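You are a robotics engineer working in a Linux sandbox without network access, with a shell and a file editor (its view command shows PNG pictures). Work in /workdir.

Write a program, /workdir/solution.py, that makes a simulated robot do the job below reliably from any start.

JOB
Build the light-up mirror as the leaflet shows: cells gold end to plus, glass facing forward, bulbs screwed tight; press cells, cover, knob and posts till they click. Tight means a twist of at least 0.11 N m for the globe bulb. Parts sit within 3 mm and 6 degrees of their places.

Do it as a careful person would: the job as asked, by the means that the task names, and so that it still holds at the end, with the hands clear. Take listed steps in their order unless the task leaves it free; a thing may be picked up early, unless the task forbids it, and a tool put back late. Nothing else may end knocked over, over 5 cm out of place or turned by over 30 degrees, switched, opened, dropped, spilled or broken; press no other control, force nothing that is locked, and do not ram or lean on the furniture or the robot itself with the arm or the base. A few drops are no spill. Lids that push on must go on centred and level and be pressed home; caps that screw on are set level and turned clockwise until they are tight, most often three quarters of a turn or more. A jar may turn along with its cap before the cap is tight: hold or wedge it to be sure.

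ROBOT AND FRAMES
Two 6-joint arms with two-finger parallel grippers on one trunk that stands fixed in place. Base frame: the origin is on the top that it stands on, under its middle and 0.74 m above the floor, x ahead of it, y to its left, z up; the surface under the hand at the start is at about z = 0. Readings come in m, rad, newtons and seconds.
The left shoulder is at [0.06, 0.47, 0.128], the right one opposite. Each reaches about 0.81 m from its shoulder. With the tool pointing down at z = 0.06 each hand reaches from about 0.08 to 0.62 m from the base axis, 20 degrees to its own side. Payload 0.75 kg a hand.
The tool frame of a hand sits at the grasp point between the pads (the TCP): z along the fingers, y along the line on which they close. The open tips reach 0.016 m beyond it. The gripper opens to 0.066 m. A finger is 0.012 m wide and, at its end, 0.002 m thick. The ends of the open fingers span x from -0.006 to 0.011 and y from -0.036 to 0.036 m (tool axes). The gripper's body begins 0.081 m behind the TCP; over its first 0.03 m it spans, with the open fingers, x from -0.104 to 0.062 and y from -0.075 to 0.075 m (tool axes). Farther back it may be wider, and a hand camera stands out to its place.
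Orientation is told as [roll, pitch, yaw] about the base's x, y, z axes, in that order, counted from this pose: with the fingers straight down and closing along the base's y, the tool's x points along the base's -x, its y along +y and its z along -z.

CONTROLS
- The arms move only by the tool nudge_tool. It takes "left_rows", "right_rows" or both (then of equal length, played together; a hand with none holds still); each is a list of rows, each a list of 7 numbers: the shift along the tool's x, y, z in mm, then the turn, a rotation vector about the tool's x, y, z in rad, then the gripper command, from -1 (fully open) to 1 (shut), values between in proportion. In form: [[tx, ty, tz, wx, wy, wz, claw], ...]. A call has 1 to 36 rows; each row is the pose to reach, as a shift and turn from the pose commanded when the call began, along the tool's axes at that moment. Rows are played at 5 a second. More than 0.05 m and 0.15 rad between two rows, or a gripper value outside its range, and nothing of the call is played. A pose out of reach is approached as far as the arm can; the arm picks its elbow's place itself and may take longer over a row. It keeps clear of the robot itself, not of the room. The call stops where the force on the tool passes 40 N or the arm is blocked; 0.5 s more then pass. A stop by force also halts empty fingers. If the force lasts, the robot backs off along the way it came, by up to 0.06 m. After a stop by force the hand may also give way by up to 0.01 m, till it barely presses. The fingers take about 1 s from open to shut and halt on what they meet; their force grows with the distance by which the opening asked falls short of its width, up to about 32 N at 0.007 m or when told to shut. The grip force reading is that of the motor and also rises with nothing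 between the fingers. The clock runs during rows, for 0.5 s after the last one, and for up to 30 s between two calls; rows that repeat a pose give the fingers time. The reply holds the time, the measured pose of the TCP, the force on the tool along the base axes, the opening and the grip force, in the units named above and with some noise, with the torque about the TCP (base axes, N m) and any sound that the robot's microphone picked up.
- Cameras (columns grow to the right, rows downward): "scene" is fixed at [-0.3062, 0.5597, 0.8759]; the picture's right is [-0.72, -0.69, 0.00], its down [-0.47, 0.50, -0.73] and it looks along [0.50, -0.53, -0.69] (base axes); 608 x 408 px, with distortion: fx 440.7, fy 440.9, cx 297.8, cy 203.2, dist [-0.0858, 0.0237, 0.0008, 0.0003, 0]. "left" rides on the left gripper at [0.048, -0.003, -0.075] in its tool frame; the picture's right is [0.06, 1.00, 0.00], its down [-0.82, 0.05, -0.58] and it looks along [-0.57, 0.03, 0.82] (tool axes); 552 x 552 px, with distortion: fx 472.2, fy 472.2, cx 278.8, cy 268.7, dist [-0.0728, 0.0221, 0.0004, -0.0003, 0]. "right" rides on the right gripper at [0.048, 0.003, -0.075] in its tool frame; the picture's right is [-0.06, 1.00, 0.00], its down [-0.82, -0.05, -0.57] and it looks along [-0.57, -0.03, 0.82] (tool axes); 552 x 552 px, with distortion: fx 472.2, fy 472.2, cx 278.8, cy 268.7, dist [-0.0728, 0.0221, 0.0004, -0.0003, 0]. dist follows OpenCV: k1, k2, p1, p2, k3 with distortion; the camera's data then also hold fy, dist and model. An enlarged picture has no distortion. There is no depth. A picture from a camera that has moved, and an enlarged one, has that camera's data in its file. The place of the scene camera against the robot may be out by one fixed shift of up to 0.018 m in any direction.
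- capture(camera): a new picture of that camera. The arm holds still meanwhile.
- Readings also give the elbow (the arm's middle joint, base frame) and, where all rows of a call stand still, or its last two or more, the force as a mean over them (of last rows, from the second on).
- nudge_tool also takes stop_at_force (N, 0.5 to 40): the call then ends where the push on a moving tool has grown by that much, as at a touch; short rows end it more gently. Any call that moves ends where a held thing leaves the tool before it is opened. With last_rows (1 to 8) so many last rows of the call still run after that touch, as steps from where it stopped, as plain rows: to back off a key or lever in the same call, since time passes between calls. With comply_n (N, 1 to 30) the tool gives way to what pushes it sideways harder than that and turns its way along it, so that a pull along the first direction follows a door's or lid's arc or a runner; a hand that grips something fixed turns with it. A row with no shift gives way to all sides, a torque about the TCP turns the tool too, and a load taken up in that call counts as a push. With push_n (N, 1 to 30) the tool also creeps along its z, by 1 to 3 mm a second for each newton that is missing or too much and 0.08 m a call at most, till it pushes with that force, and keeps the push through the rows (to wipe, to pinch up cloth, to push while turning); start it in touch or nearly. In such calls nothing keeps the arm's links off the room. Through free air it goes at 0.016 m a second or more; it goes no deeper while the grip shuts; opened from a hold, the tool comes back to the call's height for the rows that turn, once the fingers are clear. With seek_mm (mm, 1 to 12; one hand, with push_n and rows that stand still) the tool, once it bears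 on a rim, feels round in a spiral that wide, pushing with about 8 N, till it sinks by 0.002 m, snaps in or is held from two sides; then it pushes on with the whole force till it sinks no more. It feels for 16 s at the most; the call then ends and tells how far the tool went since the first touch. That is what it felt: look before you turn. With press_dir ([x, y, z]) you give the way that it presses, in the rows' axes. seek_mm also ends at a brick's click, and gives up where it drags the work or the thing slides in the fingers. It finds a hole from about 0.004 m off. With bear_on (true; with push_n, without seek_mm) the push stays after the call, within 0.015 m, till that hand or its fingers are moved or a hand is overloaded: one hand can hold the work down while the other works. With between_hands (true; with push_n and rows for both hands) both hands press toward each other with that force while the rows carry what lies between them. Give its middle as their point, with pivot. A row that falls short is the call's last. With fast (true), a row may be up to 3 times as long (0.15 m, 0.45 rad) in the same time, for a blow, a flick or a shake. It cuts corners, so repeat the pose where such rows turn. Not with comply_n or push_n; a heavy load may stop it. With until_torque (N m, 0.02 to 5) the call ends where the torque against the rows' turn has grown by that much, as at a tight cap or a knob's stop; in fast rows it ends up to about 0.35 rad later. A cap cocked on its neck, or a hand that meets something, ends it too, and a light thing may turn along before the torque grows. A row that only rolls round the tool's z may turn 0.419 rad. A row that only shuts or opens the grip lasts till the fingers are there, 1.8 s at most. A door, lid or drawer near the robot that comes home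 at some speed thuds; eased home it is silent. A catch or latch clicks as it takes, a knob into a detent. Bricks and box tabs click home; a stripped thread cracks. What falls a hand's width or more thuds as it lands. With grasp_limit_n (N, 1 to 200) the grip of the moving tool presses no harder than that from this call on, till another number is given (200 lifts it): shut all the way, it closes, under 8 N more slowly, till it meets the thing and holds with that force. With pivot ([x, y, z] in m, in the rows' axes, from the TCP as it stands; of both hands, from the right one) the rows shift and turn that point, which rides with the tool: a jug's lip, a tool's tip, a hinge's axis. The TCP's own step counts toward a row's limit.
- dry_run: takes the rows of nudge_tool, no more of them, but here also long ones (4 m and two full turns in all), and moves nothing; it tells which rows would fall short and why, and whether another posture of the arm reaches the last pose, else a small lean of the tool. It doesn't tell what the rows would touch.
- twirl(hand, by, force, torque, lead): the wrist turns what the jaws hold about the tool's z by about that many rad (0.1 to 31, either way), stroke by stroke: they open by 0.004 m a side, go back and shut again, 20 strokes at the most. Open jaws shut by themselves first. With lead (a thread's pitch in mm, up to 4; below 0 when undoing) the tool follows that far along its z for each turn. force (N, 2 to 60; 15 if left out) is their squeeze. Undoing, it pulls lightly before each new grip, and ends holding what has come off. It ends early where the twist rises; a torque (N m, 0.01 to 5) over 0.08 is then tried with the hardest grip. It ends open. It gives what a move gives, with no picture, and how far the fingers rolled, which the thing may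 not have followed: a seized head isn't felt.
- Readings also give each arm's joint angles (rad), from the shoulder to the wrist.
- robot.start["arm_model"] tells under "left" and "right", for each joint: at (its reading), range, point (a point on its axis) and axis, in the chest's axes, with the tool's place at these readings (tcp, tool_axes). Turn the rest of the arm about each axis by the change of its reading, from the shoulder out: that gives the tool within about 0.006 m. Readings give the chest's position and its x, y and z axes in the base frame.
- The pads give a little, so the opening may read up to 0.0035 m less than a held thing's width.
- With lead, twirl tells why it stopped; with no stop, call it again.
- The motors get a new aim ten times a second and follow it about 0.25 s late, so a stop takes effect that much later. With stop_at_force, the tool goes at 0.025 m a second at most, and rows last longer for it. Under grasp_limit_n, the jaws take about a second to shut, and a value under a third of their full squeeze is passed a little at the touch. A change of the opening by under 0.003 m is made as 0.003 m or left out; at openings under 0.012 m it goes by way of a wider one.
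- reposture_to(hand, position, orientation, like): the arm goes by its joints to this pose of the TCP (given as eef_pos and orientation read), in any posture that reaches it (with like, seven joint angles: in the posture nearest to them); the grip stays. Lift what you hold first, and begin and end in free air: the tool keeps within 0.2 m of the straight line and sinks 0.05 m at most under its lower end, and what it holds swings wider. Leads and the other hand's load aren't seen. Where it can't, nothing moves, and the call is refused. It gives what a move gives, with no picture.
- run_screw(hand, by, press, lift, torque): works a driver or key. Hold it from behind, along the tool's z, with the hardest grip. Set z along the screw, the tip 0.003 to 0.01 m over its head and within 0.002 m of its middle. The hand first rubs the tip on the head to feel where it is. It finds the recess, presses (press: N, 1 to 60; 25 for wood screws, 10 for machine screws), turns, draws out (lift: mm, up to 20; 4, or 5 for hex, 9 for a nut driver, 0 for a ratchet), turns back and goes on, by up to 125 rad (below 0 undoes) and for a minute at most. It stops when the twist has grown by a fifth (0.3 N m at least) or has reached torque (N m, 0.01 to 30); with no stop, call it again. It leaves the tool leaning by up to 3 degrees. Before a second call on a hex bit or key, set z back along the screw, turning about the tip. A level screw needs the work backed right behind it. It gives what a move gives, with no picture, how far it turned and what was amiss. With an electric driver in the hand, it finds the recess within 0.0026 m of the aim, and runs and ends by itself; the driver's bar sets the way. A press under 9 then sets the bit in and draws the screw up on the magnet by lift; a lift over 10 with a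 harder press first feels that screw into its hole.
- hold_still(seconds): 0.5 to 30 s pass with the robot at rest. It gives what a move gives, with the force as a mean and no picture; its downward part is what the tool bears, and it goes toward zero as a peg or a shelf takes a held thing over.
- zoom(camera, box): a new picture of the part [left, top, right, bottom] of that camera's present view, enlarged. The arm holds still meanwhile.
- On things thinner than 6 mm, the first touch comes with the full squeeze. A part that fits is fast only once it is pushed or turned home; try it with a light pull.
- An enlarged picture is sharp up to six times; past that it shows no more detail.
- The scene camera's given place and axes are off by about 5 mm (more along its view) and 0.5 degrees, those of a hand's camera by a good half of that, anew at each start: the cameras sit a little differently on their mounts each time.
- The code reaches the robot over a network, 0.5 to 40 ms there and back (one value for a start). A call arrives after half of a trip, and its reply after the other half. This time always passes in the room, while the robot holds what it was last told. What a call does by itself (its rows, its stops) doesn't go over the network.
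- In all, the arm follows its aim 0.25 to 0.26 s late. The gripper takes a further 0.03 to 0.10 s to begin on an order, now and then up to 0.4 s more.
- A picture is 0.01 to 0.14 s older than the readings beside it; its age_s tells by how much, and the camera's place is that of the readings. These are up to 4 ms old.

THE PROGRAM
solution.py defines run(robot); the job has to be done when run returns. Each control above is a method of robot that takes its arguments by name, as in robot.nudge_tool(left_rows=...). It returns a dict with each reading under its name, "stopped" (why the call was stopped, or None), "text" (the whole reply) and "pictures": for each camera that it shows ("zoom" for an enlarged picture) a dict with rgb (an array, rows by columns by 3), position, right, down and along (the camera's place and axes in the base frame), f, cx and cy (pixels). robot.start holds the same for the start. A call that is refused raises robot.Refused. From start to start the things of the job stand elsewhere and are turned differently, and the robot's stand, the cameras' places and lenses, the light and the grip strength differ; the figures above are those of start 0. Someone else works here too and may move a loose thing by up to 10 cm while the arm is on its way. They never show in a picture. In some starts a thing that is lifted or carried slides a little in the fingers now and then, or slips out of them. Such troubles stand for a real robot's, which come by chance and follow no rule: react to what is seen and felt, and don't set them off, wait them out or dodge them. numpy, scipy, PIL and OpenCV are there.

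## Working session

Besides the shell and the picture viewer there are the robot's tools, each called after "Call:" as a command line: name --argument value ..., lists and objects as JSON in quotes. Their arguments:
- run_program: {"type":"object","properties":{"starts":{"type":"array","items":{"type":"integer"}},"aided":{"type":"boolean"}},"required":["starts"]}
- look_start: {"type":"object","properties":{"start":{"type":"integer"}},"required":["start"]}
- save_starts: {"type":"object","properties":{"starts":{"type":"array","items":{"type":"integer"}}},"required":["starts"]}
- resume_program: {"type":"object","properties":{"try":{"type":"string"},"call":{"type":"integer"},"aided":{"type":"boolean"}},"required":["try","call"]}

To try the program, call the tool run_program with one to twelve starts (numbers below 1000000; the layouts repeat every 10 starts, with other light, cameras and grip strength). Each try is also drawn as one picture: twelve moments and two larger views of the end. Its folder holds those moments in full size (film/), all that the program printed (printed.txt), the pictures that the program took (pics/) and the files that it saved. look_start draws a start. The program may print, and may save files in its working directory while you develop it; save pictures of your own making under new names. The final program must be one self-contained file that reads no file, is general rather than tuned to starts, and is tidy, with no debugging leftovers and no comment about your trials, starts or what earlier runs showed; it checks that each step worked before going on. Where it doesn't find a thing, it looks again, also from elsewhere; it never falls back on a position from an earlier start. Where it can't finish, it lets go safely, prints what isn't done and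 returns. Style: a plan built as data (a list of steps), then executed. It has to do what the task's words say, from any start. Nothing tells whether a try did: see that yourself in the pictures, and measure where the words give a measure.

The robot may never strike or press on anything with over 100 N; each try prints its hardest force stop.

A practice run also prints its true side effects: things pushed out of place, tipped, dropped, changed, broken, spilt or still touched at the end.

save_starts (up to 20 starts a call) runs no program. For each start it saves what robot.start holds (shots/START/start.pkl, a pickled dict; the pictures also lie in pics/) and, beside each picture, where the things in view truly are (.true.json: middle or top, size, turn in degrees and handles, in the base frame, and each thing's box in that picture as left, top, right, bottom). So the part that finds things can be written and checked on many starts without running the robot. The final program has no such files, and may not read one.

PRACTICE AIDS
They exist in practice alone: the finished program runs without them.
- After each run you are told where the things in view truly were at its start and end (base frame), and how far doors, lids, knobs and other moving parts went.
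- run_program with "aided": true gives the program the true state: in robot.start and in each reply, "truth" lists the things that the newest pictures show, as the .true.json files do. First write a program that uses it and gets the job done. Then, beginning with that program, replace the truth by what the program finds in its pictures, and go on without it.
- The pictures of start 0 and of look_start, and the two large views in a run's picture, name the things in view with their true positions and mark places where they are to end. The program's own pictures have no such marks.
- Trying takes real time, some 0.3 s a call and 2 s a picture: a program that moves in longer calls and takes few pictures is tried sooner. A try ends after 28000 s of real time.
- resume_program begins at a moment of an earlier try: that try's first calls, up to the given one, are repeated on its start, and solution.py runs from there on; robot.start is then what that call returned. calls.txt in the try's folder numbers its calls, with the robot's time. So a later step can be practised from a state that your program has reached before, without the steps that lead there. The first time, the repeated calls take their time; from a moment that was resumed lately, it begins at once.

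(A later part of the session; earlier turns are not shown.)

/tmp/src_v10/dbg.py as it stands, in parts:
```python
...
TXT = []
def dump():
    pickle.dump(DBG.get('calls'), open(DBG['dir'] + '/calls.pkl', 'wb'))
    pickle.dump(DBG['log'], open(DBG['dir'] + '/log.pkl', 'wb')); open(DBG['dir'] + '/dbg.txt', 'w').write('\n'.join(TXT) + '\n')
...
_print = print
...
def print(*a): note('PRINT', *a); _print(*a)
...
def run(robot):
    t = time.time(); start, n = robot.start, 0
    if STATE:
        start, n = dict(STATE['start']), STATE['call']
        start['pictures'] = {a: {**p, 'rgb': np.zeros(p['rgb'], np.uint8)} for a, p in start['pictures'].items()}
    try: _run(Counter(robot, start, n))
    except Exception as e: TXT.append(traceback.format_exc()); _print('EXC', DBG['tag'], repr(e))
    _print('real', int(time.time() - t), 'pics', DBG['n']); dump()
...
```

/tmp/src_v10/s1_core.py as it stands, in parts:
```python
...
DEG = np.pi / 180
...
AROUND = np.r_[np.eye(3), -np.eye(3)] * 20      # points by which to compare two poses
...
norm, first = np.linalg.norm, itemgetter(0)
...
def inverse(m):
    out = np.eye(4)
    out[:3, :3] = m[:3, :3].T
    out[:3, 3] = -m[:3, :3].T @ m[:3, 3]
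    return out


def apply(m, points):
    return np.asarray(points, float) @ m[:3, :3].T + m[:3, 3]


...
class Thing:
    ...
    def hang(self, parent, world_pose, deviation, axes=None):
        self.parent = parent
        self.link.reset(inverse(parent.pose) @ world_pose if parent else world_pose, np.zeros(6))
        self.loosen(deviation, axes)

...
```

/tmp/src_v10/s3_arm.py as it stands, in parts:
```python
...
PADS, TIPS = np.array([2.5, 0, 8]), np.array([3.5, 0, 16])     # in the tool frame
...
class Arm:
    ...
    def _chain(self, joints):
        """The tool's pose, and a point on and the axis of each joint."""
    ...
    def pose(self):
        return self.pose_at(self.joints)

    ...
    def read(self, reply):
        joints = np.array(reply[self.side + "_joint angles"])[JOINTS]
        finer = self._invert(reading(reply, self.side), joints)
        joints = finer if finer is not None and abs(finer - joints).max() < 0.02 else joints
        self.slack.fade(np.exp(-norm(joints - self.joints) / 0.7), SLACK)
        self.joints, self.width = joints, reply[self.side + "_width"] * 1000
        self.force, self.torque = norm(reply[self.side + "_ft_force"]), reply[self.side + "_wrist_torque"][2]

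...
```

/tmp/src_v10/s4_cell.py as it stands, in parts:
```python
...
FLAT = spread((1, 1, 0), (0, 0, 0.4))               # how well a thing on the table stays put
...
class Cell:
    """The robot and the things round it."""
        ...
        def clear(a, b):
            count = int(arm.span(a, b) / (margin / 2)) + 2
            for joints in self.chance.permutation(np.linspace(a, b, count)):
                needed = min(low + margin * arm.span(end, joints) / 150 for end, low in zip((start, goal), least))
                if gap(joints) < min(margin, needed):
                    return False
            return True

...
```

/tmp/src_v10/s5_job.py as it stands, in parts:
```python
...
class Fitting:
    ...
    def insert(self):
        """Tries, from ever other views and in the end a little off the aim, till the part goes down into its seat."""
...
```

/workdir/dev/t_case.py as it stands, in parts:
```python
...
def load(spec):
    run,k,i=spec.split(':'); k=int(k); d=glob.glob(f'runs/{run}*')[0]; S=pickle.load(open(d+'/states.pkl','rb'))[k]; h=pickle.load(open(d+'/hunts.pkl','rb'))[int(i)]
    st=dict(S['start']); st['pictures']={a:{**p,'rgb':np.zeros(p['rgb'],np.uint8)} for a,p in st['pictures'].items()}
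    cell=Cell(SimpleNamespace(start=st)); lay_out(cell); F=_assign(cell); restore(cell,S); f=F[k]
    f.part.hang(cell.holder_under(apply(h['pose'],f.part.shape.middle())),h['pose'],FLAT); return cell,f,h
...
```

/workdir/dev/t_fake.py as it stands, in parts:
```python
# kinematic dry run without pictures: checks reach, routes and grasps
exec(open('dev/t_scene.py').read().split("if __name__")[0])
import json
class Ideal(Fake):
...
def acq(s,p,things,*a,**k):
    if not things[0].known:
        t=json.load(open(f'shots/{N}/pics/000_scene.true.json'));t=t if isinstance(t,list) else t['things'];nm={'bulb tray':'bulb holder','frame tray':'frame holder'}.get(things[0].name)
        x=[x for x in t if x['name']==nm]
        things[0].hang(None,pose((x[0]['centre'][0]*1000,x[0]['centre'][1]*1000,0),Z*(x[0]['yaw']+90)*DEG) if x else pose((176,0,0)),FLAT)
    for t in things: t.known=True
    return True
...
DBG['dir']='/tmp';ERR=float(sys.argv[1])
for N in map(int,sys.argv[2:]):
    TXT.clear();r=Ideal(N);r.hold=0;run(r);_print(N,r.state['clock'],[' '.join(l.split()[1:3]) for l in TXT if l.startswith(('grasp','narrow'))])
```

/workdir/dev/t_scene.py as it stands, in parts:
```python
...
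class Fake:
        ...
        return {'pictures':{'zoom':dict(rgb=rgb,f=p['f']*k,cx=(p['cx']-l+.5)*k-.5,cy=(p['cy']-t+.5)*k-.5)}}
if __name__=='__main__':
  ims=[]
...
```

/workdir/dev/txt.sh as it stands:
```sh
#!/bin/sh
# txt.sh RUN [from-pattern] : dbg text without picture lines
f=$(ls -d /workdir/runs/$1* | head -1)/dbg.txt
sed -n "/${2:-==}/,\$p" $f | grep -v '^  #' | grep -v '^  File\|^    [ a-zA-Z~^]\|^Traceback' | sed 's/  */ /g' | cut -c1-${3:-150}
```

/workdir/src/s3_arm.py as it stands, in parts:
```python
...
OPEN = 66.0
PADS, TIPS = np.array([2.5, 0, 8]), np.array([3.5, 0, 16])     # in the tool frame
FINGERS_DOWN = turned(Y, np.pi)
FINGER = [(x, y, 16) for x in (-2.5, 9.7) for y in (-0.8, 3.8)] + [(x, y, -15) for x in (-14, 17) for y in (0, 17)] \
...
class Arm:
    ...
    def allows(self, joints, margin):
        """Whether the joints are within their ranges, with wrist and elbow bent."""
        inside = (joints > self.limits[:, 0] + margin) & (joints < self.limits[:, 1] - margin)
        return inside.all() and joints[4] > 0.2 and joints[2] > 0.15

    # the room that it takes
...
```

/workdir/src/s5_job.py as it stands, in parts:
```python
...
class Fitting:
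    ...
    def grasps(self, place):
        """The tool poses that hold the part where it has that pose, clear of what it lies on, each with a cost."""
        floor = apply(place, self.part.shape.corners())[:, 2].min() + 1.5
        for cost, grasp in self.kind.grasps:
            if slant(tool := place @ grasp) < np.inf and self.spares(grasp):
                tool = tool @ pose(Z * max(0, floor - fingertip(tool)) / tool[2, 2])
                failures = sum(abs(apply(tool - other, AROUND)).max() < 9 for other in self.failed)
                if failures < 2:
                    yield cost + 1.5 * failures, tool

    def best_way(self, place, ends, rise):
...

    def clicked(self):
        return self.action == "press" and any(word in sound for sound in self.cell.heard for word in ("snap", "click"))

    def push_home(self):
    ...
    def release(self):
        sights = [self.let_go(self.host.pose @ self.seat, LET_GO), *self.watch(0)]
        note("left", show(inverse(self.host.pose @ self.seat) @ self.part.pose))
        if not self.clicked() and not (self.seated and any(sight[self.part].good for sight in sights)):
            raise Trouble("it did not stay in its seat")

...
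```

```bash
cd /workdir; cat dev/t_scene.py | head -30; sh build.sh src/dbg.py; cat > dev/t_body.py <<'EOF'
exec(open('dev/t_scene.py').read().split("if __name__")[0])
import glob,re
cell=Cell(Fake(20)); arms={a.side:a for a in cell.arms}
print(arms['right'].pivots, arms['right'].limits)
for f in sorted(glob.glob('runs/*/dbg.txt')):
    txt=open(f).read()
    ms=re.findall(r"! (\d+) nudge_tool \{'(\w+) hand out of reach.*?\"(row.*meet the robot.*)\"",txt)
    if not ms: continue
    calls=pickle.load(open(f.replace('dbg.txt','calls.pkl'),'rb'))
    for n,side,t in ms:
        c=[c for c in calls if c['n']==int(n)]
        if not c: continue
        c=c[0]; a=arms[side]; m=a._chain(c['q'])[0]
        d=m[:3,3]-a.pivots[0]; sh=inverse(m)@np.r_[a.pivots[1],1]
        _print(f[5:16],n,side,c['tag'],c['q'].round(2),'tcp',m[:3,3].round(),'r',round(norm(d[:2])),'shoulder in tool',sh[:3].round(),t[-28:], len(re.findall(r'row \d+ \(',t)), c['rows'], t[:7])
EOF
export OMP_NUM_THREADS=1 OPENBLAS_NUM_THREADS=1; python dev/t_body.py
```

```text
import sys,glob,json
exec(''.join(open(f).read() for f in sorted(glob.glob('src/s[0-9]_*.py'))+['src/dbg.py']))
sys.path.insert(0,'dev');from mont import mont
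def undist(p):
    K=np.array([[p['f'],0,p['cx']],[0,p['fy'],p['cy']],[0,0,1]]);K2=K.copy();K2[1,1]=p['f']
    m=cv2.initUndistortRectifyMap(K,np.array(p['dist'],float),None,K2,p['rgb'].shape[1::-1],cv2.CV_32FC1);return {**p,'rgb':cv2.remap(p['rgb'],*m,cv2.INTER_CUBIC)}
class Fake:
    n=0
    def __init__(s,n): s.start=pickle.load(open(f'shots/{n}/start.pkl','rb'))
    def zoom(s,camera,box):
        p=undist(s.start['pictures'][camera]);l,t,r,b=box;k=p['rgb'].shape[1]/(r-l)
        rgb=cv2.resize(p['rgb'][t:b,l:r],None,fx=k,fy=k,interpolation=cv2.INTER_CUBIC)
        return {'pictures':{'zoom':dict(rgb=rgb,f=p['f']*k,cx=(p['cx']-l+.5)*k-.5,cy=(p['cy']-t+.5)*k-.5)}}
if __name__=='__main__':
  ims=[]
  for n in map(int,sys.argv[1:]):
    c=Cell(Fake(n));lay_out(c);H=c.holders;c.survey();print(n,[show(h.pose)[[0,1,5]] for h in H])
    ims.append(cv2.imdecode(DBG['log'][-1]['over'],1))
  mont(ims,3,'m1.png',(608,408))
[[  59.9 -470.    80.1]
 [  59.9 -470.   128.1]
 [  40.1 -471.9  433.3]
 [ 225.8 -454.1  505.5]
 [ 318.6 -445.3  541.6]
 [ 317.3 -445.4  436.9]] [[-3.05  3.05]
 [-1.82  1.22]
 [ 0.03  3.11]
 [-3.05  3.05]
 [-1.83  2.2 ]
 [-3.05  3.05]]
028_start51 338 right 3knob [-0.   -0.13  2.76  0.9   1.48 -2.75] tcp [ 128. -314.   95.] r 170 shoulder in tool [   0.  141. -101.] hort by 0.003 m and 0.0 rad) 1 15 row 3 (
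028_start51 352 right 3knob [-0.01 -0.12  2.76  0.91  1.48 -2.75] tcp [ 129. -314.   95.] r 171 shoulder in tool [   1.  141. -102.] rt by 0.005 m and 0.017 rad) 1 15 row 3 (
028_start51 366 right 3knob [ 0.09 -0.26  2.77  0.89  1.37 -2.61] tcp [ 127. -312.   86.] r 171 shoulder in tool [  11.  140. -107.] hort by 0.003 m and 0.0 rad) 1 15 row 10 
028_start52 322 right 3knob [-0.03 -0.33  2.8   0.88  1.41 -2.33] tcp [ 132. -321.   92.] r 166 shoulder in tool [  51.  121. -107.] rt by 0.007 m and 0.052 rad) 1 25 row 22 
028_start52 332 right 3knob [-0.03 -0.33  2.79  0.87  1.41 -2.32] tcp [ 134. -321.   92.] r 166 shoulder in tool [  52.  123. -105.] ort by 0.009 m and 0.07 rad) 1 25 row 22 
028_start52 342 right 3knob [-0.02 -0.33  2.79  0.87  1.4  -2.32] tcp [ 133. -321.   92.] r 166 shoulder in tool [  52.  123. -106.] ort by 0.009 m and 0.07 rad) 1 25 row 22 
028_start54 332 right 3knob [ 0.01 -0.4   2.8   0.94  1.42  0.59] tcp [ 133. -310.  105.] r 176 shoulder in tool [ -28. -133. -114.] rt by 0.005 m and 0.017 rad) 1 15 row 1 (
028_start54 346 right 3knob [ 0.01 -0.4   2.8   0.94  1.42  0.59] tcp [ 133. -310.  105.] r 176 shoulder in tool [ -28. -133. -114.] rt by 0.004 m and 0.017 rad) 1 15 row 1 (
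028_start54 360 right 3knob [ 0.01 -0.41  2.8   0.93  1.42  0.61] tcp [ 134. -310.  106.] r 176 shoulder in tool [ -31. -133. -113.] rt by 0.004 m and 0.017 rad) 1 15 row 1 (
029_start30 426 right 1cell [-0.35 -0.46  2.48  0.2   1.41 -2.61] tcp [ 199. -479.  105.] r 140 shoulder in tool [-92. 108.   8.] rt by 0.005 m and 0.017 rad) 1 23 row 21 
029_start30 453 right 1cell [ 2.33 -0.5   2.47  0.14  1.47 -2.34] tcp [ -46. -398.  114.] r 128 shoulder in tool [-63. 111.  20.] rt by 0.011 m and 0.157 rad) 1 21 row 13 
029_start30 540 right 1cell [-0.65 -0.45  2.48  0.2   1.41 -2.59] tcp [ 192. -522.  104.] r 142 shoulder in tool [-91. 111.   9.] rt by 0.005 m and 0.052 rad) 1 23 row 21 
030_start44 523 right 3knob [ 1.35 -0.51  2.67  0.1   1.   -1.04] tcp [  77. -317.   54.] r 154 shoulder in tool [ 95. 121. -73.] hort by 0.006 m and 0.0 rad) 1 7 row 5 (
030_start45 779 left 2cover [-2.65 -0.58  2.57  0.02  1.11  0.  ] tcp [-87. 553.  90.] r 168 shoulder in tool [166.   4. -45.] hort by 0.005 m and 0.0 rad) 1 15 row 12 
030_start45 1014 left 2cover [ 2.65 -0.48  2.46  0.3   1.59 -0.54] tcp [-67. 470. 130.] r 127 shoulder in tool [123.   8.  28.] hort by 0.011 m and 0.0 rad) 1 28 row 26 
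030_start45 1254 left 2cover [ 2.73 -0.46  2.44  0.27  1.57 -0.49] tcp [-70. 472. 128.] r 130 shoulder in tool [126.   6.  31.] hort by 0.007 m and 0.0 rad) 1 28 row 26 
030_start45 1498 left 2cover [-2.68 -0.63  2.57  0.03  1.16 -0.04] tcp [-82. 546.  99.] r 160 shoulder in tool [159.   1. -36.] hort by 0.005 m and 0.0 rad) 1 15 row 10 
030_start45 1654 right 3knob [ 2.34  0.22  2.49 -0.62  1.46  2.83] tcp [  64. -309.   48.] r 161 shoulder in tool [ -72. -163.  -25.] hort by 0.007 m and 0.0 rad) 1 8 row 7 (
030_start45 1674 right 3knob [ 2.29  0.06  2.52 -0.59  1.38 -0.42] tcp [  63. -308.   51.] r 162 shoulder in tool [ 63. 164. -35.] hort by 0.006 m and 0.0 rad) 1 8 row 5 (
030_start45 1695 right 3knob [ 2.35  0.22  2.49 -0.62  1.46  2.83] tcp [  63. -310.   47.] r 160 shoulder in tool [ -72. -163.  -25.] hort by 0.006 m and 0.0 rad) 1 8 row 7 (
030_start45 1722 right 3knob [ 2.3   0.07  2.52 -0.59  1.38 -0.42] tcp [  63. -309.   50.] r 161 shoulder in tool [ 64. 164. -35.] hort by 0.004 m and 0.0 rad) 1 8 row 5 (
030_start48 365 right 3knob [ 1.43 -0.7   2.62  0.04  1.27 -0.26] tcp [  70. -345.   94.] r 125 shoulder in tool [124.  25. -29.] hort by 0.009 m and 0.0 rad) 1 23 row 22 
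033_start72 1457 left 16magnifier [ 1.68  0.86  0.69 -0.65  1.64  1.61] tcp [118. -96. 127.] r 569 shoulder in tool [ 68. 563. -45.] hort by 0.004 m and 0.0 rad) 1 15 row 3 (
033_start72 1485 left 16magnifier [ 1.69  0.86  0.68 -0.66  1.65  1.6 ] tcp [117. -95. 128.] r 568 shoulder in tool [ 69. 562. -42.] hort by 0.004 m and 0.0 rad) 1 15 row 3 (
033_start72 1506 left 16magnifier [ 1.68  0.86  0.68 -0.69  1.65  1.6 ] tcp [124. -96. 131.] r 570 shoulder in tool [ 74. 563. -47.] rt by 0.003 m and 0.017 rad) 1 15 row 4 (
033_start72 1525 left 16magnifier [ 1.69  0.85  0.69 -0.7   1.66  1.6 ] tcp [123. -93. 140.] r 567 shoulder in tool [ 78. 560. -40.] rt by 0.004 m and 0.017 rad) 1 15 row 5 (
033_start76 2224 right 16magnifier [ 2.66 -0.47  2.45  0.08  1.18  0.77] tcp [-114. -397.  104.] r 189 shoulder in tool [ 122. -145.  -21.] rt by 0.007 m and 0.157 rad) 1 26 row 21 
033_start76 2252 right 16magnifier [ 2.83 -0.52  2.63 -0.06  0.69  0.24] tcp [-155. -393.   76.] r 228 shoulder in tool [ 194.  -37. -126.] ort by 0.005 m and 0.07 rad) 1 14 row 11 
033_start76 2285 right 16magnifier [ 2.57 -0.5   2.44 -0.05  1.32  0.1 ] tcp [ -72. -374.  113.] r 163 shoulder in tool [164.  -5.   5.] ort by 0.018 m and 0.14 rad) 1 23 row 20 
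036_start68 289 right 3knob [ 1.23 -0.54  2.66  0.05  1.11  0.38] tcp [  97. -339.   62.] r 137 shoulder in tool [128. -60. -55.] hort by 0.003 m and 0.0 rad) 1 6 row 1 (
036_start85 297 right 3knob [ 1.4  -0.6   2.67  0.01  1.07 -1.56] tcp [  83. -326.   68.] r 146 shoulder in tool [  3. 145. -62.] hort by 0.004 m and 0.0 rad) 1 15 row 12 
036_start85 312 right 3knob [ 1.39 -0.61  2.67  0.01  1.06 -2.09] tcp [  83. -328.   67.] r 144 shoulder in tool [-69. 126. -64.] hort by 0.004 m and 0.0 rad) 1 15 row 12 
036_start85 326 right 3knob [ 1.41 -0.6   2.66  0.01  1.08 -1.04] tcp [  82. -325.   69.] r 147 shoulder in tool [ 75. 126. -60.] hort by 0.004 m and 0.0 rad) 1 15 row 10 
036_start85 348 right 3knob [ 1.39 -0.58  2.71 -0.    1.   -2.59] tcp [  86. -329.   53.] r 144 shoulder in tool [-122.   74.  -77.] hort by 0.007 m and 0.0 rad) 1 6 row 4 (
036_start85 365 right 3knob [ 1.38 -0.54  2.7   0.01  0.98 -0.53] tcp [  87. -325.   50.] r 148 shoulder in tool [128.  73. -79.] hort by 0.005 m and 0.0 rad) 1 6 row 5 (
```

```bash
cd /workdir; cat > dev/t_body2.py <<'EOF'
exec(open('dev/t_scene.py').read().split("if __name__")[0])
import glob,re
cell=Cell(Fake(20)); arms={a.side:a for a in cell.arms}
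for f in sorted(glob.glob('runs/03[126]*/dbg.txt')+glob.glob('runs/027*/dbg.txt')):
    txt=open(f).read()
    bad={int(n) for n in re.findall(r"! (\d+) nudge_tool \{'\w+ hand out of reach",txt)}
    calls=pickle.load(open(f.replace('dbg.txt','calls.pkl'),'rb'))
    R=[]
    for c in calls:
        if c['cmd'] is None: continue
        a=arms[c['side']]; m=a._chain(c['cmd'])[0]; sh=(inverse(m)@np.r_[a.pivots[1],1])[:3]
        R.append((norm(sh-(0,0,np.clip(sh[2],-200,-45))),c['n'],c['tag'],sh.round(),c['cmd'].round(2),c['n'] in bad))
    R.sort(key=first)
    ok=[r for r in R if not r[-1]][0]
    if ok[0]<165:_print(f[5:16],round(ok[0]),*ok[1:5])
    for r in R:
        if r[-1]: _print('    BAD',round(r[0]),*r[1:5])
EOF
export OMP_NUM_THREADS=1 OPENBLAS_NUM_THREADS=1; python dev/t_body2.py; grep -n "def knob_shape" -A12 src/s2_kit.py; grep -o '"name": "[^"]*knob[^}]*' shots/25/pics/000_scene.true.json | head -2
```

```text
027_start51 156 221 3knob [156.   9. -84.] [ 1.41 -0.46  2.69  0.05  0.94 -0.12]
027_start52 154 220 3knob [152.  23. -92.] [ 1.42 -0.49  2.71 -0.06  0.9  -0.08]
027_start54 157 206 3knob [157.   4. -65.] [ 1.34 -0.52  2.64  0.1   1.04 -0.15]
027_start55 149 225 3knob [146. -34. -87.] [ 1.34 -0.51  2.71  0.03  0.93  0.19]
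027_start56 157 406 6mirror [ 31. 151. -17.] [ 1.14 -0.62  2.53 -0.16  1.27  1.6 ]
027_start58 141 215 3knob [134. -42. -35.] [ 1.25 -0.63  2.61  0.05  1.21  0.24]
027_start59 158 237 3knob [153.  38. -88.] [ 1.38 -0.48  2.69 -0.    0.91 -0.24]
031_start60 126 452 6mirror [88. -7. 44.] [ 0.81 -1.06  2.45 -0.02  1.64 -0.02]
031_start61 154 220 3knob [154.   7. -42.] [ 1.4  -0.59  2.59  0.06  1.15 -0.13]
031_start62 154 228 3knob [152.  23. -91.] [ 1.41 -0.49  2.71 -0.06  0.9  -0.09]
031_start63 157 981 16magnifier [ 157.    2. -148.] [ 1.33 -0.85  2.78  0.03  0.56 -0.05]
031_start64 149 989 16magnifier [ 149.   -9. -145.] [ 1.26 -0.89  2.81  0.17  0.59 -0.12]
031_start65 150 234 3knob [146. -33. -87.] [ 1.34 -0.51  2.71  0.02  0.93  0.19]
031_start66 157 422 6mirror [ 30. 152. -18.] [ 1.14 -0.62  2.53 -0.16  1.26  1.6 ]
031_start68 142 212 3knob [138.  30. -34.] [ 1.27 -0.63  2.6   0.04  1.21 -0.27]
031_start69 158 1016 16magnifier [ 158.    6. -151.] [ 1.37 -0.86  2.79 -0.03  0.54 -0.01]
032_start71 155 1003 16magnifier [ 155.   -3. -148.] [ 1.28 -0.85  2.79  0.11  0.56 -0.09]
032_start72 153 227 3knob [151.  24. -91.] [ 1.41 -0.49  2.71 -0.06  0.9  -0.08]
032_start73 136 219 3knob [13.  5. 90.] [ 1.79 -1.31  2.34 -0.03  2.01  0.29]
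032_start74 151 963 16magnifier [ 151.  -11. -141.] [ 1.28 -0.9   2.8   0.14  0.61 -0.07]
032_start75 150 219 3knob [146. -36. -43.] [ 1.34 -0.63  2.6   0.04  1.15  0.19]
032_start76 149 138 1cell [140. -48. -37.] [ 1.3  -0.76  2.59 -0.11  1.19  0.48]
032_start77 158 1011 16magnifier [ 157.   17. -153.] [ 1.3  -0.84  2.79  0.05  0.53 -0.16]
032_start78 142 223 3knob [138.  30. -34.] [ 1.26 -0.63  2.6   0.04  1.21 -0.28]
032_start79 159 222 3knob [154.  37. -88.] [ 1.37 -0.48  2.69  0.01  0.91 -0.24]
032_start81 156 220 3knob [155.   9. -65.] [ 1.41 -0.52  2.64  0.05  1.03 -0.12]
036_start30 135 281 3knob [24. -6. 88.] [ 1.9  -1.31  2.34 -0.01  1.97  0.39]
036_start68 108 273 3knob [89. -7. 16.] [ 1.23 -0.77  2.55  0.03  1.55  0.01]
    BAD 143 289 3knob [130. -60. -74.] [ 1.23 -0.48  2.7   0.05  1.01  0.37]
036_start71 122 298 3knob [107.  -5.  14.] [ 1.38 -0.72  2.53  0.05  1.49 -0.05]
036_start73 137 259 3knob [14.  6. 91.] [ 1.82 -1.31  2.34 -0.04  2.02  0.32]
036_start76 145 686 6mirror [28. 23. 95.] [ 2.22 -1.12  2.31 -0.1   1.99  1.5 ]
036_start77 132 559 6mirror [118. -45.  -6.] [ 0.71 -0.92  2.55  0.08  1.37 -0.49]
    BAD 589 1000 16magnifier [ 369.  404. -418.] [ 1.87 -0.36  0.67 -0.66  1.    0.99]
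036_start85 142 349 3knob [-122.   74.  -77.] [ 1.39 -0.58  2.71 -0.    1.   -2.59]
    BAD 142 348 3knob [-122.   72.  -88.] [ 1.39 -0.54  2.73 -0.    0.94 -2.6 ]
    BAD 144 312 3knob [-71. 125. -67.] [ 1.39 -0.6   2.68  0.    1.05 -2.09]
    BAD 146 297 3knob [  1. 146. -65.] [ 1.39 -0.59  2.67  0.    1.05 -1.57]
    BAD 147 326 3knob [ 75. 127. -67.] [ 1.4  -0.58  2.67 -0.    1.04 -1.04]
    BAD 147 365 3knob [128.  74. -86.] [ 1.38 -0.52  2.71  0.    0.94 -0.53]
036_start86 151 130 1cell [44. 61. 86.] [ 0.14 -1.05  2.32  0.07  1.82 -1.19]
68:def knob_shape(radius=12.85, seam=12, top=16.2, rim=12.2):
69-    s = Shape(1.2, ((0, 0, 0), (180, 0, 0), (90, 0, 0)), Z)
70-    s.cylinder((0, 0, 0), (0, 0, 16), radius)
71-    s.ring((0, 0, 0), radius)
72-    s.ring((0, 0, 0), 4.3)
73-    s.ring((0, 0, seam), radius)
74-    s.ring((0, 0, top), rim)
75-    s.paint("gold", (-7, 0, 7), (-7, 0, 7), 17)
76-    for angle in np.arange(12) * 30 * DEG:
77-        s.paint("gold", 13.1 * np.cos(angle), 13.1 * np.sin(angle), (3, 6, 9))
78-    return s
79-
80-
"name": "dimmer knob", "centre": [0.093, -0.327, 0.031], "size": [0.026, 0.026, 0.017], "yaw": -86.0, "tilt": 0, "foot_top_z": [0.022, 0.039], "box": [351, 321, 362, 333]
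```

```bash
cd /workdir; for f in runs/0{27,28,29,30,31,32,33,36}_*/dbg.txt; do awk -v F=$f '/^== /{k=($2==3)} k&&/^grasp/{s=s" | "$2" "$3} k&&/PRINT/{s=s" ["substr($0,13,18)"]"} k&&/snap/{s=s" snap"} END{print substr(F,6,11) s}' $f; done | grep -v "| right 0/0 snap$" | cut -c1-230
```

```text
027_start50 | right 0/0 snap snap
027_start51 | right 0/0 snap snap
027_start52 | right 0/0 snap snap
027_start53 | right 0/0 snap snap
027_start54 | right 0/0 snap snap
027_start55 | right 0/0 snap snap
027_start56 | right 0/0 snap snap
027_start57 | right 0/0 snap snap
027_start58 | right 0/0 snap snap
027_start59 | right 0/0 snap snap
028_start50 | right 0/0 snap snap
028_start51 | right 0/0 [the right arm was ] | right 46/45 | right 66/25 [the right arm was ] | right 66/25 [the right arm was ] | right 56/35 [the right arm was ] [he knob cannot be ]
028_start52 | right 0/0 [the right arm was ] | right 45/45 | right 65/25 [the right arm was ] | right 65/25 [the right arm was ] | right 65/25 [the right arm was ] [he knob cannot be ]
028_start53 | right 0/0 snap snap
028_start54 | right 0/0 [the right arm was ] | right 45/45 | right 55/35 [the right arm was ] | right 55/35 [the right arm was ] | right 55/35 [the right arm was ] [he knob cannot be ]
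028_start55 | right 0/0 [the right arm was ] [no grasp is within] [no grasp is within] [no grasp is within] [he knob cannot be ]
028_start56 | right 0/0 snap snap
028_start57 | right 0/0 snap snap
029_start30 | right 0/0 [it found no way th] [it found no way th] [it found no way th] [it found no way th] [it found no way th] [he knob cannot be ]
029_start31 | right 0/0 snap snap
029_start32 | right 0/0 snap snap
029_start33 | right 0/0 [the right arm was ] | right 2/0 snap snap
029_start34 | right 0/0 [the right arm was ] | right 1/0 [the right arm has ] snap snap
029_start35 | right 0/0 snap snap
029_start36 | right 0/0 snap snap
029_start37 | right 0/0 [it is not where it] | right 1/0 [the right arm was ] | right 28/65 | right 1/0 [the right arm has ] snap snap
030_start40 | right 0/0 [it is not as it wa] | right 0/0 [the right arm was ] | right 3/0 [it is not as it wa] | right 2/0 snap snap
030_start41 | right 0/0 [the right arm was ] | left 32/55 snap snap
030_start42 | right 0/0 [the right arm was ] | right 2/0 snap snap
030_start43 | right 0/0 [the right arm was ] | right 4/0 snap snap
030_start44 | right 0/0 [the right arm was ] | right 2/0 [the right arm was ] | right 0/0 snap snap
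030_start45 | right 0/0 [the right arm was ] | right 48/52 | right 65/25 [the right arm was ] | right 55/35 [the right arm was ] | right 65/25 [the right arm was ] | right 55/35 [the right arm was ] [he knob cannot be ]
030_start46 | right 0/0 [the right arm was ] | right 4/0 snap snap
030_start47 | right 0/0 [the right arm was ] | right 1/0 [it is not as it wa] | right 3/0 snap snap
030_start48 | right 0/0 [the right arm was ] | right 0/0 [the right arm was ] | right 3/0 snap snap
030_start49 | right 0/0 [the right arm was ] | right 2/0 snap snap
031_start60 | right 0/0 snap snap
031_start61 | right 0/0 snap snap
031_start62 | right 0/0 snap snap
031_start63 | right 0/0 snap snap
031_start64 | right 0/0 snap snap
031_start65 | right 0/0 snap snap
031_start66 | right 0/0 snap snap
031_start67 | right 0/0 snap snap
031_start68 | right 0/0 snap snap
031_start69 | right 0/0 snap snap
032_start70 | right 0/0 snap snap
032_start71 | right 0/0 snap snap
032_start72 | right 0/0 snap snap
032_start73 | right 0/0 [it is not where it] | right 1/0 snap snap
032_start74 | right 0/0 snap snap
032_start75 | right 0/0 snap snap
032_start76 | right 0/0 snap snap
032_start77 | right 0/0 snap snap
032_start78 | right 0/0 snap snap
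032_start79 | right 0/0 snap snap
032_start80 | right 0/0 snap snap
032_start81 | right 0/0 snap snap
033_start70 | right 0/0 snap snap
033_start71 | right 0/0 snap snap
033_start72 | right 0/0 [it is not as it wa] | right 5/0 snap snap
033_start73 | right 0/0 snap snap
033_start74 | right 0/0 snap snap
033_start75 | right 0/0 snap snap
033_start76 | right 0/0 snap snap
033_start77 | right 0/0 snap snap
036_start30 | right 0/0 [the right arm was ] | right 4/0 snap snap
036_start68 | right 0/0 [the right arm was ] | right 0/0 [the right arm was ] | right 2/0 snap snap
036_start71 | right 0/0 [the right arm was ] | right 1/0 snap snap
036_start73 | right 0/0 [it is not where it] | right 4/0 [the right arm was ] | right 4/0 snap snap
036_start76 | right 0/0 [the right arm was ] | right 1/0 snap snap
036_start77 | right 0/0 [the right arm was ] | right 0/0 snap snap
036_start85 | right 0/0 [the right arm was ] | right 3/0 [the right arm was ] | right 1/0 [the right arm was ] | right 1/0 [the right arm was ] | right 1/0 [the right arm was ] | right 1/0 [the right arm was ] [he knob cannot be ]
036_start86 | right 0/0 [the right arm was ] | right 0/0 snap snap
```

```bash
cd /workdir; sh dev/txt.sh 036_start71 '== 8 bulb' 170 | grep -v 'steady\|press ' | head -75
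```

```text
== 8 bulb set call 728 1611.5
grasp right 26/26 3.89 51 [ 1. 1.8 42. -78.2 135.5 18.1] [ 0. 93. 23.5 0. 0. 0. ]
fetch miss [-0.33 -0.32 -0.23]
at grasp [-0.07 1.28 0.1 ]
 ! 743 nudge_tool {'stopped': 'let fall'}
DROP 8 bulb 58.69
<run_path>.Trouble: the right arm was stopped

PRINT bulb: the right arm was stopped
== 8 bulb set call 743 1645.6
hunt bulb 0.72 [([ 238.3, -219.3, 27.1, 22.2, -67.3, 31.9]), ([ 223. , -218.7, 9.8, 21.8, -43. , 50.7]), ([ 221.6, -217.4, 9.8, 23.8, -42.6, 55. ])]
hunted bulb 0 0.76 [ 210.4 -216.3 8.8 29.3 -35.8 74.6] nests [np.float64(0.16)] 5
grasp right 8/35 6.09 51 [ 2.3 0. 39.5 0. -145. -0. ] [ 0. 93. 23.5 0. -0. -60. ]
fetch miss [ 0.21 0.52 -0.54]
at grasp [-0.04 0.82 0.7 ]
held 29.9 [-0.7 0.3 2.8 0.3 -0.7 -0.3]
held 29.9 [-0.9 0.3 1.8 0.3 -0.6 -0.3]
held 29.9 [-1.3 0.3 1.9 0.3 0. -0.3]
held 29.9 [-1.2 0.5 2. 0.7 0.6 -0.1]
hover [-0.2 -0.36 9.16]
 down [-0.12 -0.51 1.42] -0.89 []
 down [ 0.01 -0.6 -0.77] -0.79 []
held 29.9 [-14.7 0.5 4.6 0.6 20.6 0. ]
lowered [ 6.96 -12.51 2.24]
 ! 814 nudge_tool {'heard': 'thud'}
left [-0.2 0.1 0.2 0.2 0. 0. ]
== 12 bulb set call 820 1834.9
grasp right 0/0 0.64 51 [ 1.2 2.2 41. 90. -155.9 0. ] [ 0. -31. 23.5 0. 0. 0. ]
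fetch miss [ 0.01 -0.46 -1.02]
at grasp [ 0.09 -0.4 1.33]
 ! 835 nudge_tool {'stopped': 'let fall'}
DROP 12 bulb 28.8
<run_path>.Trouble: the right arm was stopped

PRINT bulb: the right arm was stopped
== 12 bulb set call 835 1868.7
hunt bulb 0.76 [([ 275.7, -228.6, 6.7, -1.8, -0.4, -155. ]), ([ 276.4, -228.1, 6.8, 0.4, -0.2, 135. ]), ([ 274.5, -228.2, 7.2, 4.8, -0.4, 169.8])]
hunted bulb 0 0.77 [ 276.8 -228.1 5.8 0.1 -0.5 21.5] nests [np.float64(0.13), np.float64(0.77)] 6
grasp right 0/0 0.66 51 [ 1.2 2.2 41. 90. -155.9 0. ] [ 0. -31. 23.5 0. 0. 0. ]
fetch miss [ 0.3 -0.85 0.63]
at grasp [ 0.94 -0.2 0.14]
held 28.9 [ 0.3 0. -0.1 0.4 -0.6 0. ]
held 28.9 [ 0.5 0.2 -0.4 0.5 -0.8 0. ]
held 28.9 [ 0.2 -0.6 -0.3 -0.2 -0.5 -0. ]
held 28.9 [ 0.3 -0.6 -0.2 -0.4 -0.6 -0. ]
hover [ 0.7 0.39 11.35]
 down [0.69 0.17 4.62] -0.12 []
 down [ 0.41 -0.1 0.41] 1.05 []
held 28.9 [ 0.4 -0.7 -0.2 -0.7 -0.9 -0. ]
lowered [-0.05 0.22 0.02]
left [-0.3 -0.1 0. 0.5 0.2 -0. ]
== 16 magnifier set call 910 2047.4
grasp left 15/15 3.1 66 [ -1.4 0. 65.7 178.5 -0. 23.5] [-30. -92. 6. 0. 0. 0.]
fetch miss [ 0.31 -0.13 -0.94]
at grasp [ 1.18 -1.49 1.8 ]
 ! 924 nudge_tool {'stopped': 'let fall'}
DROP 16 magnifier 57.27
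<run_path>.Trouble: the left arm was stopped

PRINT magnifier: the left arm was stopped
== 16 magnifier set call 924 2079.0
hunt magnifier 0.92 [([123.4, 275.1, 27.9, -25.4, 86.8, 23.7]), ([124.8, 273.8, 25.5, -20.2, 87.1, 31.6]), ([ 253.4, 301.7, 30.9, -125. , 9.5, 121.3])]
hunted magnifier 0 0.95 [123.8 275.7 28. -24. 87.8 25.2] nests [np.float64(0.36)] 7
grasp left 55/35 7.89 66 [ -8.1 -0. 86.2 -0. 145. 0. ] [-30. -92. 6. 0. 0. 0.]
fetch miss [ 0.7 -0.21 0.64]
at grasp [ 1.1 -0.17 -0.23]
held 52.0 [ 1.2 3.3 4.1 2.9 -0.7 -0.3]
held 52.0 [ 1.4 3.2 4.2 2.9 -0.8 -0.3]
held 52.0 [ 1. 3.3 3.5 2.8 -0.4 -0.2]
held 52.0 [ 1.4 3.3 3.7 2.9 -0.6 -0.1]
hover [ 1.58 0.66 25.99]
hover [ 0.19 0.27 27.32]
 down [ 0.12 1.35 19.46] -0.73 []
 down [ 0.17 0.97 13.58] -0.67 []
 down [ 0.94 0.22 -0.05] -0.51 []
```

```bash
cd /workdir; python - <<'EOF'
import json,pickle,numpy as np
for n in range(20,30):
    t=json.load(open(f'shots/{n}/pics/000_scene.true.json'));t=t if isinstance(t,list) else t['things']
    s=pickle.load(open(f'shots/{n}/start.pkl','rb'))
    o=[]
    for x in t:
        if any(w in x['name'] for w in('holder','plinth','leaflet','base','dimmer')): o.append(f"{x['name'][:6]} {x['centre'][0]*1000:.0f} {x['centre'][1]*1000:.0f} {x['yaw']:.0f}")
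    print(n,' | '.join(o),np.round(s['left_eef_pos'],2),np.round(s['right_eef_pos'],2),np.round(s['pictures']['scene']['position'],2))
print([x['name'] for x in t])
EOF
grep -h "^learnt" runs/032_start7[0-9]/dbg.txt | sed 's/  */ /g' | cut -c1-200 | awk -F'[][]' '{print $1,$4,"|",$6}' ; grep -h "^learnt" runs/031_start6[0-3]/dbg.txt | sed 's/  */ /g' | awk -F'[][]' '{print $1,$4,"|",$6}'
```

```text
20 dimmer 79 -295 -90 | frame  170 264 -96 | bulb h 167 -240 -90 [0.4  0.47 0.2 ] [ 0.32 -0.45  0.34] [-0.42 -0.57  0.76]
21 dimmer 79 -313 -92 | frame  175 280 -77 | bulb h 169 -262 -92 [0.4  0.47 0.2 ] [ 0.36 -0.45  0.31] [-0.36 -0.54  0.84]
22 dimmer 91 -327 -90 | bulb h 179 -272 -90 | frame  178 252 -96 | mirror 446 0 -90 [0.4  0.47 0.2 ] [ 0.28 -0.31  0.35] [-0.28 -0.41  0.89]
23 dimmer 78 -301 -96 | bulb h 172 -256 -96 | frame  149 249 -88 [0.4  0.47 0.25] [ 0.32 -0.45  0.26] [-0.57  0.89  0.91]
24 dimmer 87 -309 -95 | bulb h 179 -262 -95 | frame  141 239 -94 | mirror 435 -1 -90 [0.4  0.47 0.2 ] [ 0.3  -0.34  0.3 ] [-0.17 -0.45  0.9 ]
25 dimmer 93 -327 -86 | frame  172 278 -74 | bulb h 177 -266 -86 [0.4  0.47 0.2 ] [ 0.31 -0.43  0.34] [-0.13 -0.48  0.98]
26 dimmer 87 -290 -94 | frame  168 275 -70 | bulb h 179 -242 -94 [0.4  0.47 0.29] [ 0.4  -0.45  0.29] [-0.27  0.42  0.99]
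27 dimmer 81 -299 -96 | bulb h 174 -254 -96 | frame  175 264 -86 [0.4  0.47 0.28] [ 0.36 -0.44  0.29] [-0.57  0.64  1.14]
28 dimmer 91 -330 -89 | bulb h 178 -273 -89 | frame  180 271 -92 [0.4  0.47 0.27] [ 0.35 -0.45  0.28] [-0.42  0.61  1.25]
29 dimmer 93 -321 -90 | mirror 434 5 -90 | mirror 176 0 -90 | bulb h 182 -267 -90 [ 0.29 -0.01  0.22] [ 0.27 -0.39  0.26] [-0.34 -0.63  0.59]
['mirror panel', 'bulb rail', 'round magnifier', 'blue cell', 'blue cell', 'battery cover', 'dimmer knob', 'grooved post', 'grooved post', 'globe bulb', 'globe bulb', 'globe bulb', 'globe bulb', 'mirror leaflet', 'mirror plinth', 'bulb holder']
learnt left  -0.27 -0.71 1.46 1.77 -2.25 -2.27 | -0.35 -1.08 4.39 0.01 0.01 0. 
learnt right   0.02 0.87 -0.65 -2.11 1.76 0.67 |  0.7 0.77 -1.51 0. -0.01 0.01
learnt left   0.62 -0.22 0.58 -3.59 1.03 -0.95 | -0.82 -1.7 0.09 0. 0. -0. 
learnt right   1.37 0.36 -0.8 -3.3 -0.55 1.17 | -1.06 1.82 -1.61 0. 0. 0.01
learnt left  -0.12 -0.05 0.16 -0.15 1.61 1.37 |  0.3 -0.4 -0.55 -0. 0. -0. 
learnt right  -0.57 -0.19 -0.48 2.94 1.83 -4.45 |  0.22 -1.06 0.22 0. 0.01 -0. 
learnt left   0.14 0.14 -0.15 -0.29 1.99 -2.28 | -0.51 -0.43 -1.43 -0. -0. 0. 
learnt right   0.68 0.23 0.11 -0.58 -0.86 1.28 | -0.86 0.79 -0.58 0. -0. -0. 
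learnt left  -0.14 0.37 -0.42 -0.1 1.43 5.32 | -0.32 0.97 -0.09 -0.01 -0. 0. 
learnt right   1.79 0.43 -0.07 -5.79 -1.69 1.76 | -1.3 3.75 -3.78 -0.01 -0. 0.01
learnt left  -0.37 0.28 0.41 -0.97 2.24 -1.28 |  0.75 0.31 0.12 -0. -0. -0. 
learnt right   0.62 0.05 0.14 -1.64 0.37 1.76 | -0.24 1.19 -1.13 -0. 0. 0. 
learnt left   0.1 0.23 0.04 -1.76 -2.67 -2.43 | -1.1 0.75 0.93 0. -0. 0.01
learnt right  -1.15 -0.06 0.22 2.73 0.65 1.11 | 2.73 0.72 0.78 0. 0. 0.01
learnt left   0.07 0.04 -0.37 -1.13 2.19 -0.82 |  0.52 0.16 0.86 -0. 0.01 -0. 
learnt right  -0.44 0.91 -0.5 2.71 0.36 1.89 |  0.43 -0.46 -0.81 0. -0.01 -0. 
learnt left   0.23 -0.13 -0.31 -1.87 1.55 -0.01 | -0.41 -0.89 1.05 -0. 0.01 0. 
learnt right   1.48 0.04 -0.04 -2.17 -3.28 -2.16 | -1.63 0.04 -2.03 -0. 0. -0. 
learnt left   1.3 0.3 0.09 -6.25 -0.49 -0.83 | -1.14 -0.45 -0.94 -0. -0. -0. 
learnt right  -0.46 0.15 0.33 0.25 0.58 2.75 |  1.11 3.27 0.24 0. -0. 0.01
learnt left  -0.69 0.18 -0.15 1.88 -0.96 -2.21 |  0.89 0.77 0.82 -0. -0. -0. 
learnt right  -0.05 0.68 -0.22 -2.12 1.39 0.52 |  1.24 1.18 -0.25 0. -0.01 0.01
learnt left   0.76 -0.24 0.48 -3.62 1.08 -1.03 | -0.45 -0.47 -0.09 0. 0. -0. 
learnt right   1.32 -0.17 -0.16 -3.47 -1.02 1.15 | -1.36 2.17 -1.25 -0. 0.01 0. 
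learnt left  -0.39 -0.13 0.44 -0.17 1.38 1.45 |  0.12 -0.8 0.51 -0. 0. 0. 
learnt right  -0.48 -0.15 -0.49 2.99 1.91 -4.23 |  1. -0.95 -0.16 0. 0. 0. 
learnt left  -0.38 0.27 -0.23 -0.28 2. -2.33 |  0.78 -0.33 -1.03 -0. -0. -0. 
learnt right   0.46 0.15 0.23 -0.56 -1. 1.34 | -0.08 0.11 -0.62 0. -0. 0. 
```

```bash
cd /workdir; python - <<'EOF'
import sys; sys.path.insert(0,'dev'); from sub import *
sub(a,'''        """Whether the joints are within their ranges, with wrist and elbow bent."""
        inside = (joints > self.limits[:, 0] + margin) & (joints < self.limits[:, 1] - margin)
        return inside.all() and joints[4] > 0.2 and joints[2] > 0.15
''','''        """Whether the joints are within their ranges, with wrist and elbow bent and the hand off the shoulder."""
        inside = (joints > self.limits[:, 0] + margin) & (joints < self.limits[:, 1] - margin)
        if not (inside.all() and joints[4] > 0.2 and joints[2] > 0.15):
            return False
        return joints[2] < 2.3 or norm(apply(self._chain(joints)[0], PALM) - self.pivots[1]) > 148 + 65 * margin
''')
sub(a,'''PADS, TIPS = np.array([2.5, 0, 8]), np.array([3.5, 0, 16])     # in the tool frame
''','''PADS, TIPS, PALM = np.array([(2.5, 0, 8), (3.5, 0, 16), (0, 0, -90)])       # in the tool frame
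''')
sub(j,'''                failures = sum(abs(apply(tool - other, AROUND)).max() < 9 for other in self.failed)
                if failures < 2:
                    yield cost + 1.5 * failures, tool
''','''                same = sum(abs(apply(tool - other, AROUND)).max() < 9 for other in self.failed)
                alike = sum(norm(apply(tool - other, PALM)) < 12 for other in self.failed)
                if same < 2:
                    yield cost + same + 0.6 * alike, tool
''')
sub(j,'''        if not self.clicked() and not (self.seated and any(sight[self.part].good for sight in sights)):
''','''        seen = self.seated and any(sight[self.part].good for sight in sights)
        if not self.clicked() and (self.heard("thud") or not seen):
''')
sub(j,'''    def clicked(self):
        return self.action == "press" and any(word in sound for sound in self.cell.heard for word in ("snap", "click"))
''','''    def heard(self, *words):
        return any(word in sound for sound in self.cell.heard for word in words)

    def clicked(self):
        return self.action == "press" and self.heard("snap", "click")
''')
EOF
grep -n "AROUND =" src/*.py; grep -n "^def apply" -A4 src/s1_core.py; grep -h "'heard'" runs/*/dbg.txt | sed 's/.*heard.: //' | sort | uniq -c | sort -rn | head; grep -l "thud" runs/0{27,31,32}*/dbg.txt
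```

```text
src/s1_core.py:22:AROUND = np.r_[np.eye(3), -np.eye(3)] * 20      # points by which to compare two poses
72:def apply(m, points):
73-    return np.asarray(points, float) @ m[:3, :3].T + m[:3, 3]
74-
75-
76-def rotation_vector(m):
    516 'snap'}
      8 'thud'}
      1 'thud, thud'}
      1 'pop'}
```

```bash
cd /workdir; python - <<'EOF'
s=open('dev/t_fake.py').read()
s=s.replace("things[0].hang(None,pose((x[0]['centre'][0]*1000,x[0]['centre'][1]*1000,0),Z*(x[0]['yaw']+90)*DEG) if x else pose((176,0,0)),FLAT)","things[0].hang(None,LAY[things[0].name],FLAT)")
s=s.replace("t=json.load(open(f'shots/{N}/pics/000_scene.true.json'));t=t if isinstance(t,list) else t['things'];nm={'bulb tray':'bulb holder','frame tray':'frame holder'}.get(things[0].name)\n        x=[x for x in t if x['name']==nm]\n        ","")
s=s[:s.index("for N in map")]+'''
_set0=Ideal._set
def _set(s,side,m):
    _set0(s,side,m);a=[a for a in s.cell.arms if a.side==side][0];s.near=min(getattr(s,'near',999),norm(apply(m,PALM)-a.pivots[1]))
Ideal._set=_set
for N in range(int(sys.argv[2]),int(sys.argv[3])):
    g=np.random.default_rng(N);u=g.uniform;k=-1 if N%8==7 else 1
    L={'plinth':(176+u(-4,4),u(-4,4),u(-2,2)),'bulb tray':(u(160,190),k*u(-285,-232),u(-10,10)),'frame tray':(u(135,185),k*u(235,290),u(-12,24))}
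    LAY={n:pose((x,y,0),Z*t*DEG) for n,(x,y,t) in L.items()}
    TXT.clear();r=Ideal(20+N%10);r.hold=0;run(r);_print(N,np.round([L['bulb tray'],L['frame tray']]).astype(int).ravel(),int(r.state['clock']),int(r.near),' '.join(l.split()[1][0]+l.split()[2].split('/')[0] if l[0]=='g' else l.split()[0][0]+l.split()[-1][:2] for l in TXT if l.startswith(('grasp','narrow','rearr','shove'))),flush=True)
'''
open('dev/t_rand.py','w').write(s)
EOF
export OMP_NUM_THREADS=1 OPENBLAS_NUM_THREADS=1; (timeout 560 python dev/t_rand.py 1 0 10 > /tmp/r0.txt 2>&1 & timeout 560 python dev/t_rand.py 1 10 20 > /tmp/r1.txt 2>&1; wait); cat /tmp/r0.txt /tmp/r1.txt | grep -v '^real\|is built'
```

```text
0 [ 160 -242    8  165  275    8] 937 169 r0 r0 r0 r0 l18 l0 l10 l0 r26 r10 r0 r0 l15 n15
1 [ 188 -268   -2  176  258    8] 920 172 r0 r0 r0 r15 l18 l0 l10 l0 r26 r10 r0 r0 l26
2 [ 163 -253    5  144  238   -2] 866 153 r0 r0 r0 r0 l18 l0 l10 l0 r26 r10 r0 r0 l15
EXC 16magnifier AttributeError("'NoneType' object has no attribute 'camera'")
3 [ 177 -280   -1  159  244   14] 867 160 r0 r0 r0 r25 l18 l0 l10 l0 r26 r10 r0 r0 s]
EXC 16magnifier AttributeError("'NoneType' object has no attribute 'camera'")
4 [ 162 -253   -2  175  245   19] 876 166 r0 r0 r0 r0 l18 l0 l10 l0 n15 r26 r10 r0 r0 s]
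5 [ 169 -282   -2  155  237  -10] 893 159 r0 r0 r0 r15 l18 l0 l10 l0 r26 r10 r0 r0 l15 n15
6 [ 171 -233    3  169  253   12] 894 186 r0 r0 r0 r0 l18 l0 l10 l0 n15 r26 r10 r0 r0 l15
7 [ 167  269    7  135 -280   17] 913 170 l0 l0 l0 l0 r0 r18 r10 r0 l0 l0 l10 l26 r15
8 [ 184 -239   -2  157  256   -8] 900 196 r0 r0 r0 r0 l18 l0 l10 l0 r26 r10 r0 r0 l15 n15
9 [ 183 -247    8  178  286  -11] 887 154 r0 r0 r0 r0 l18 l0 l10 l0 r26 r10 r0 r0 l15 n15
10 [ 164 -258   -7  169  281    3] 871 159 r0 r0 r0 r0 l18 l0 l10 l0 r26 r10 r0 r0 l15 n15
EXC 16magnifier AttributeError("'NoneType' object has no attribute 'camera'")
11 [ 161 -277    9  139  242   22] 855 169 r0 r0 r0 r15 l18 l0 l10 l0 r26 r10 r0 r0 s]
EXC 16magnifier AttributeError("'NoneType' object has no attribute 'camera'")
12 [ 165 -266   -5  169  241   20] 857 171 r0 r0 r0 r15 l18 l0 l10 l0 r26 r10 r0 r0 s]
EXC 16magnifier AttributeError("'NoneType' object has no attribute 'camera'")
13 [ 168 -281    9  166  235   21] 864 167 r0 r0 r0 r15 l18 l0 l10 l0 r26 r10 r0 r0 s]
14 [ 186 -251    1  173  274    5] 918 172 r0 r0 r0 r0 l18 l0 l10 l0 r26 r10 r0 r0 l15 n15
15 [ 161  255   -7  171 -254    4] 909 178 l0 l0 l0 l0 r0 r18 r10 r0 l0 l0 l10 l26 r15
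16 [ 170 -252  -10  179  282  -10] 893 171 r0 r0 r0 r0 l18 l0 l10 l0 r26 r10 r0 r0 l15 n15
17 [ 171 -274   -2  156  269   15] 928 166 r0 r0 r0 r15 l18 l0 l10 l0 r26 r10 r0 r0 l15 n15
18 [ 162 -234    1  167  267    5] 923 181 r0 r0 r0 r0 l18 l0 l10 l0 n15 r26 r10 r0 r0 l15 n15
19 [ 162 -269    4  174  265   -1] 899 160 r0 r0 r0 r15 l18 l0 l10 l0 r26 r10 r0 r0 l15 n15
```

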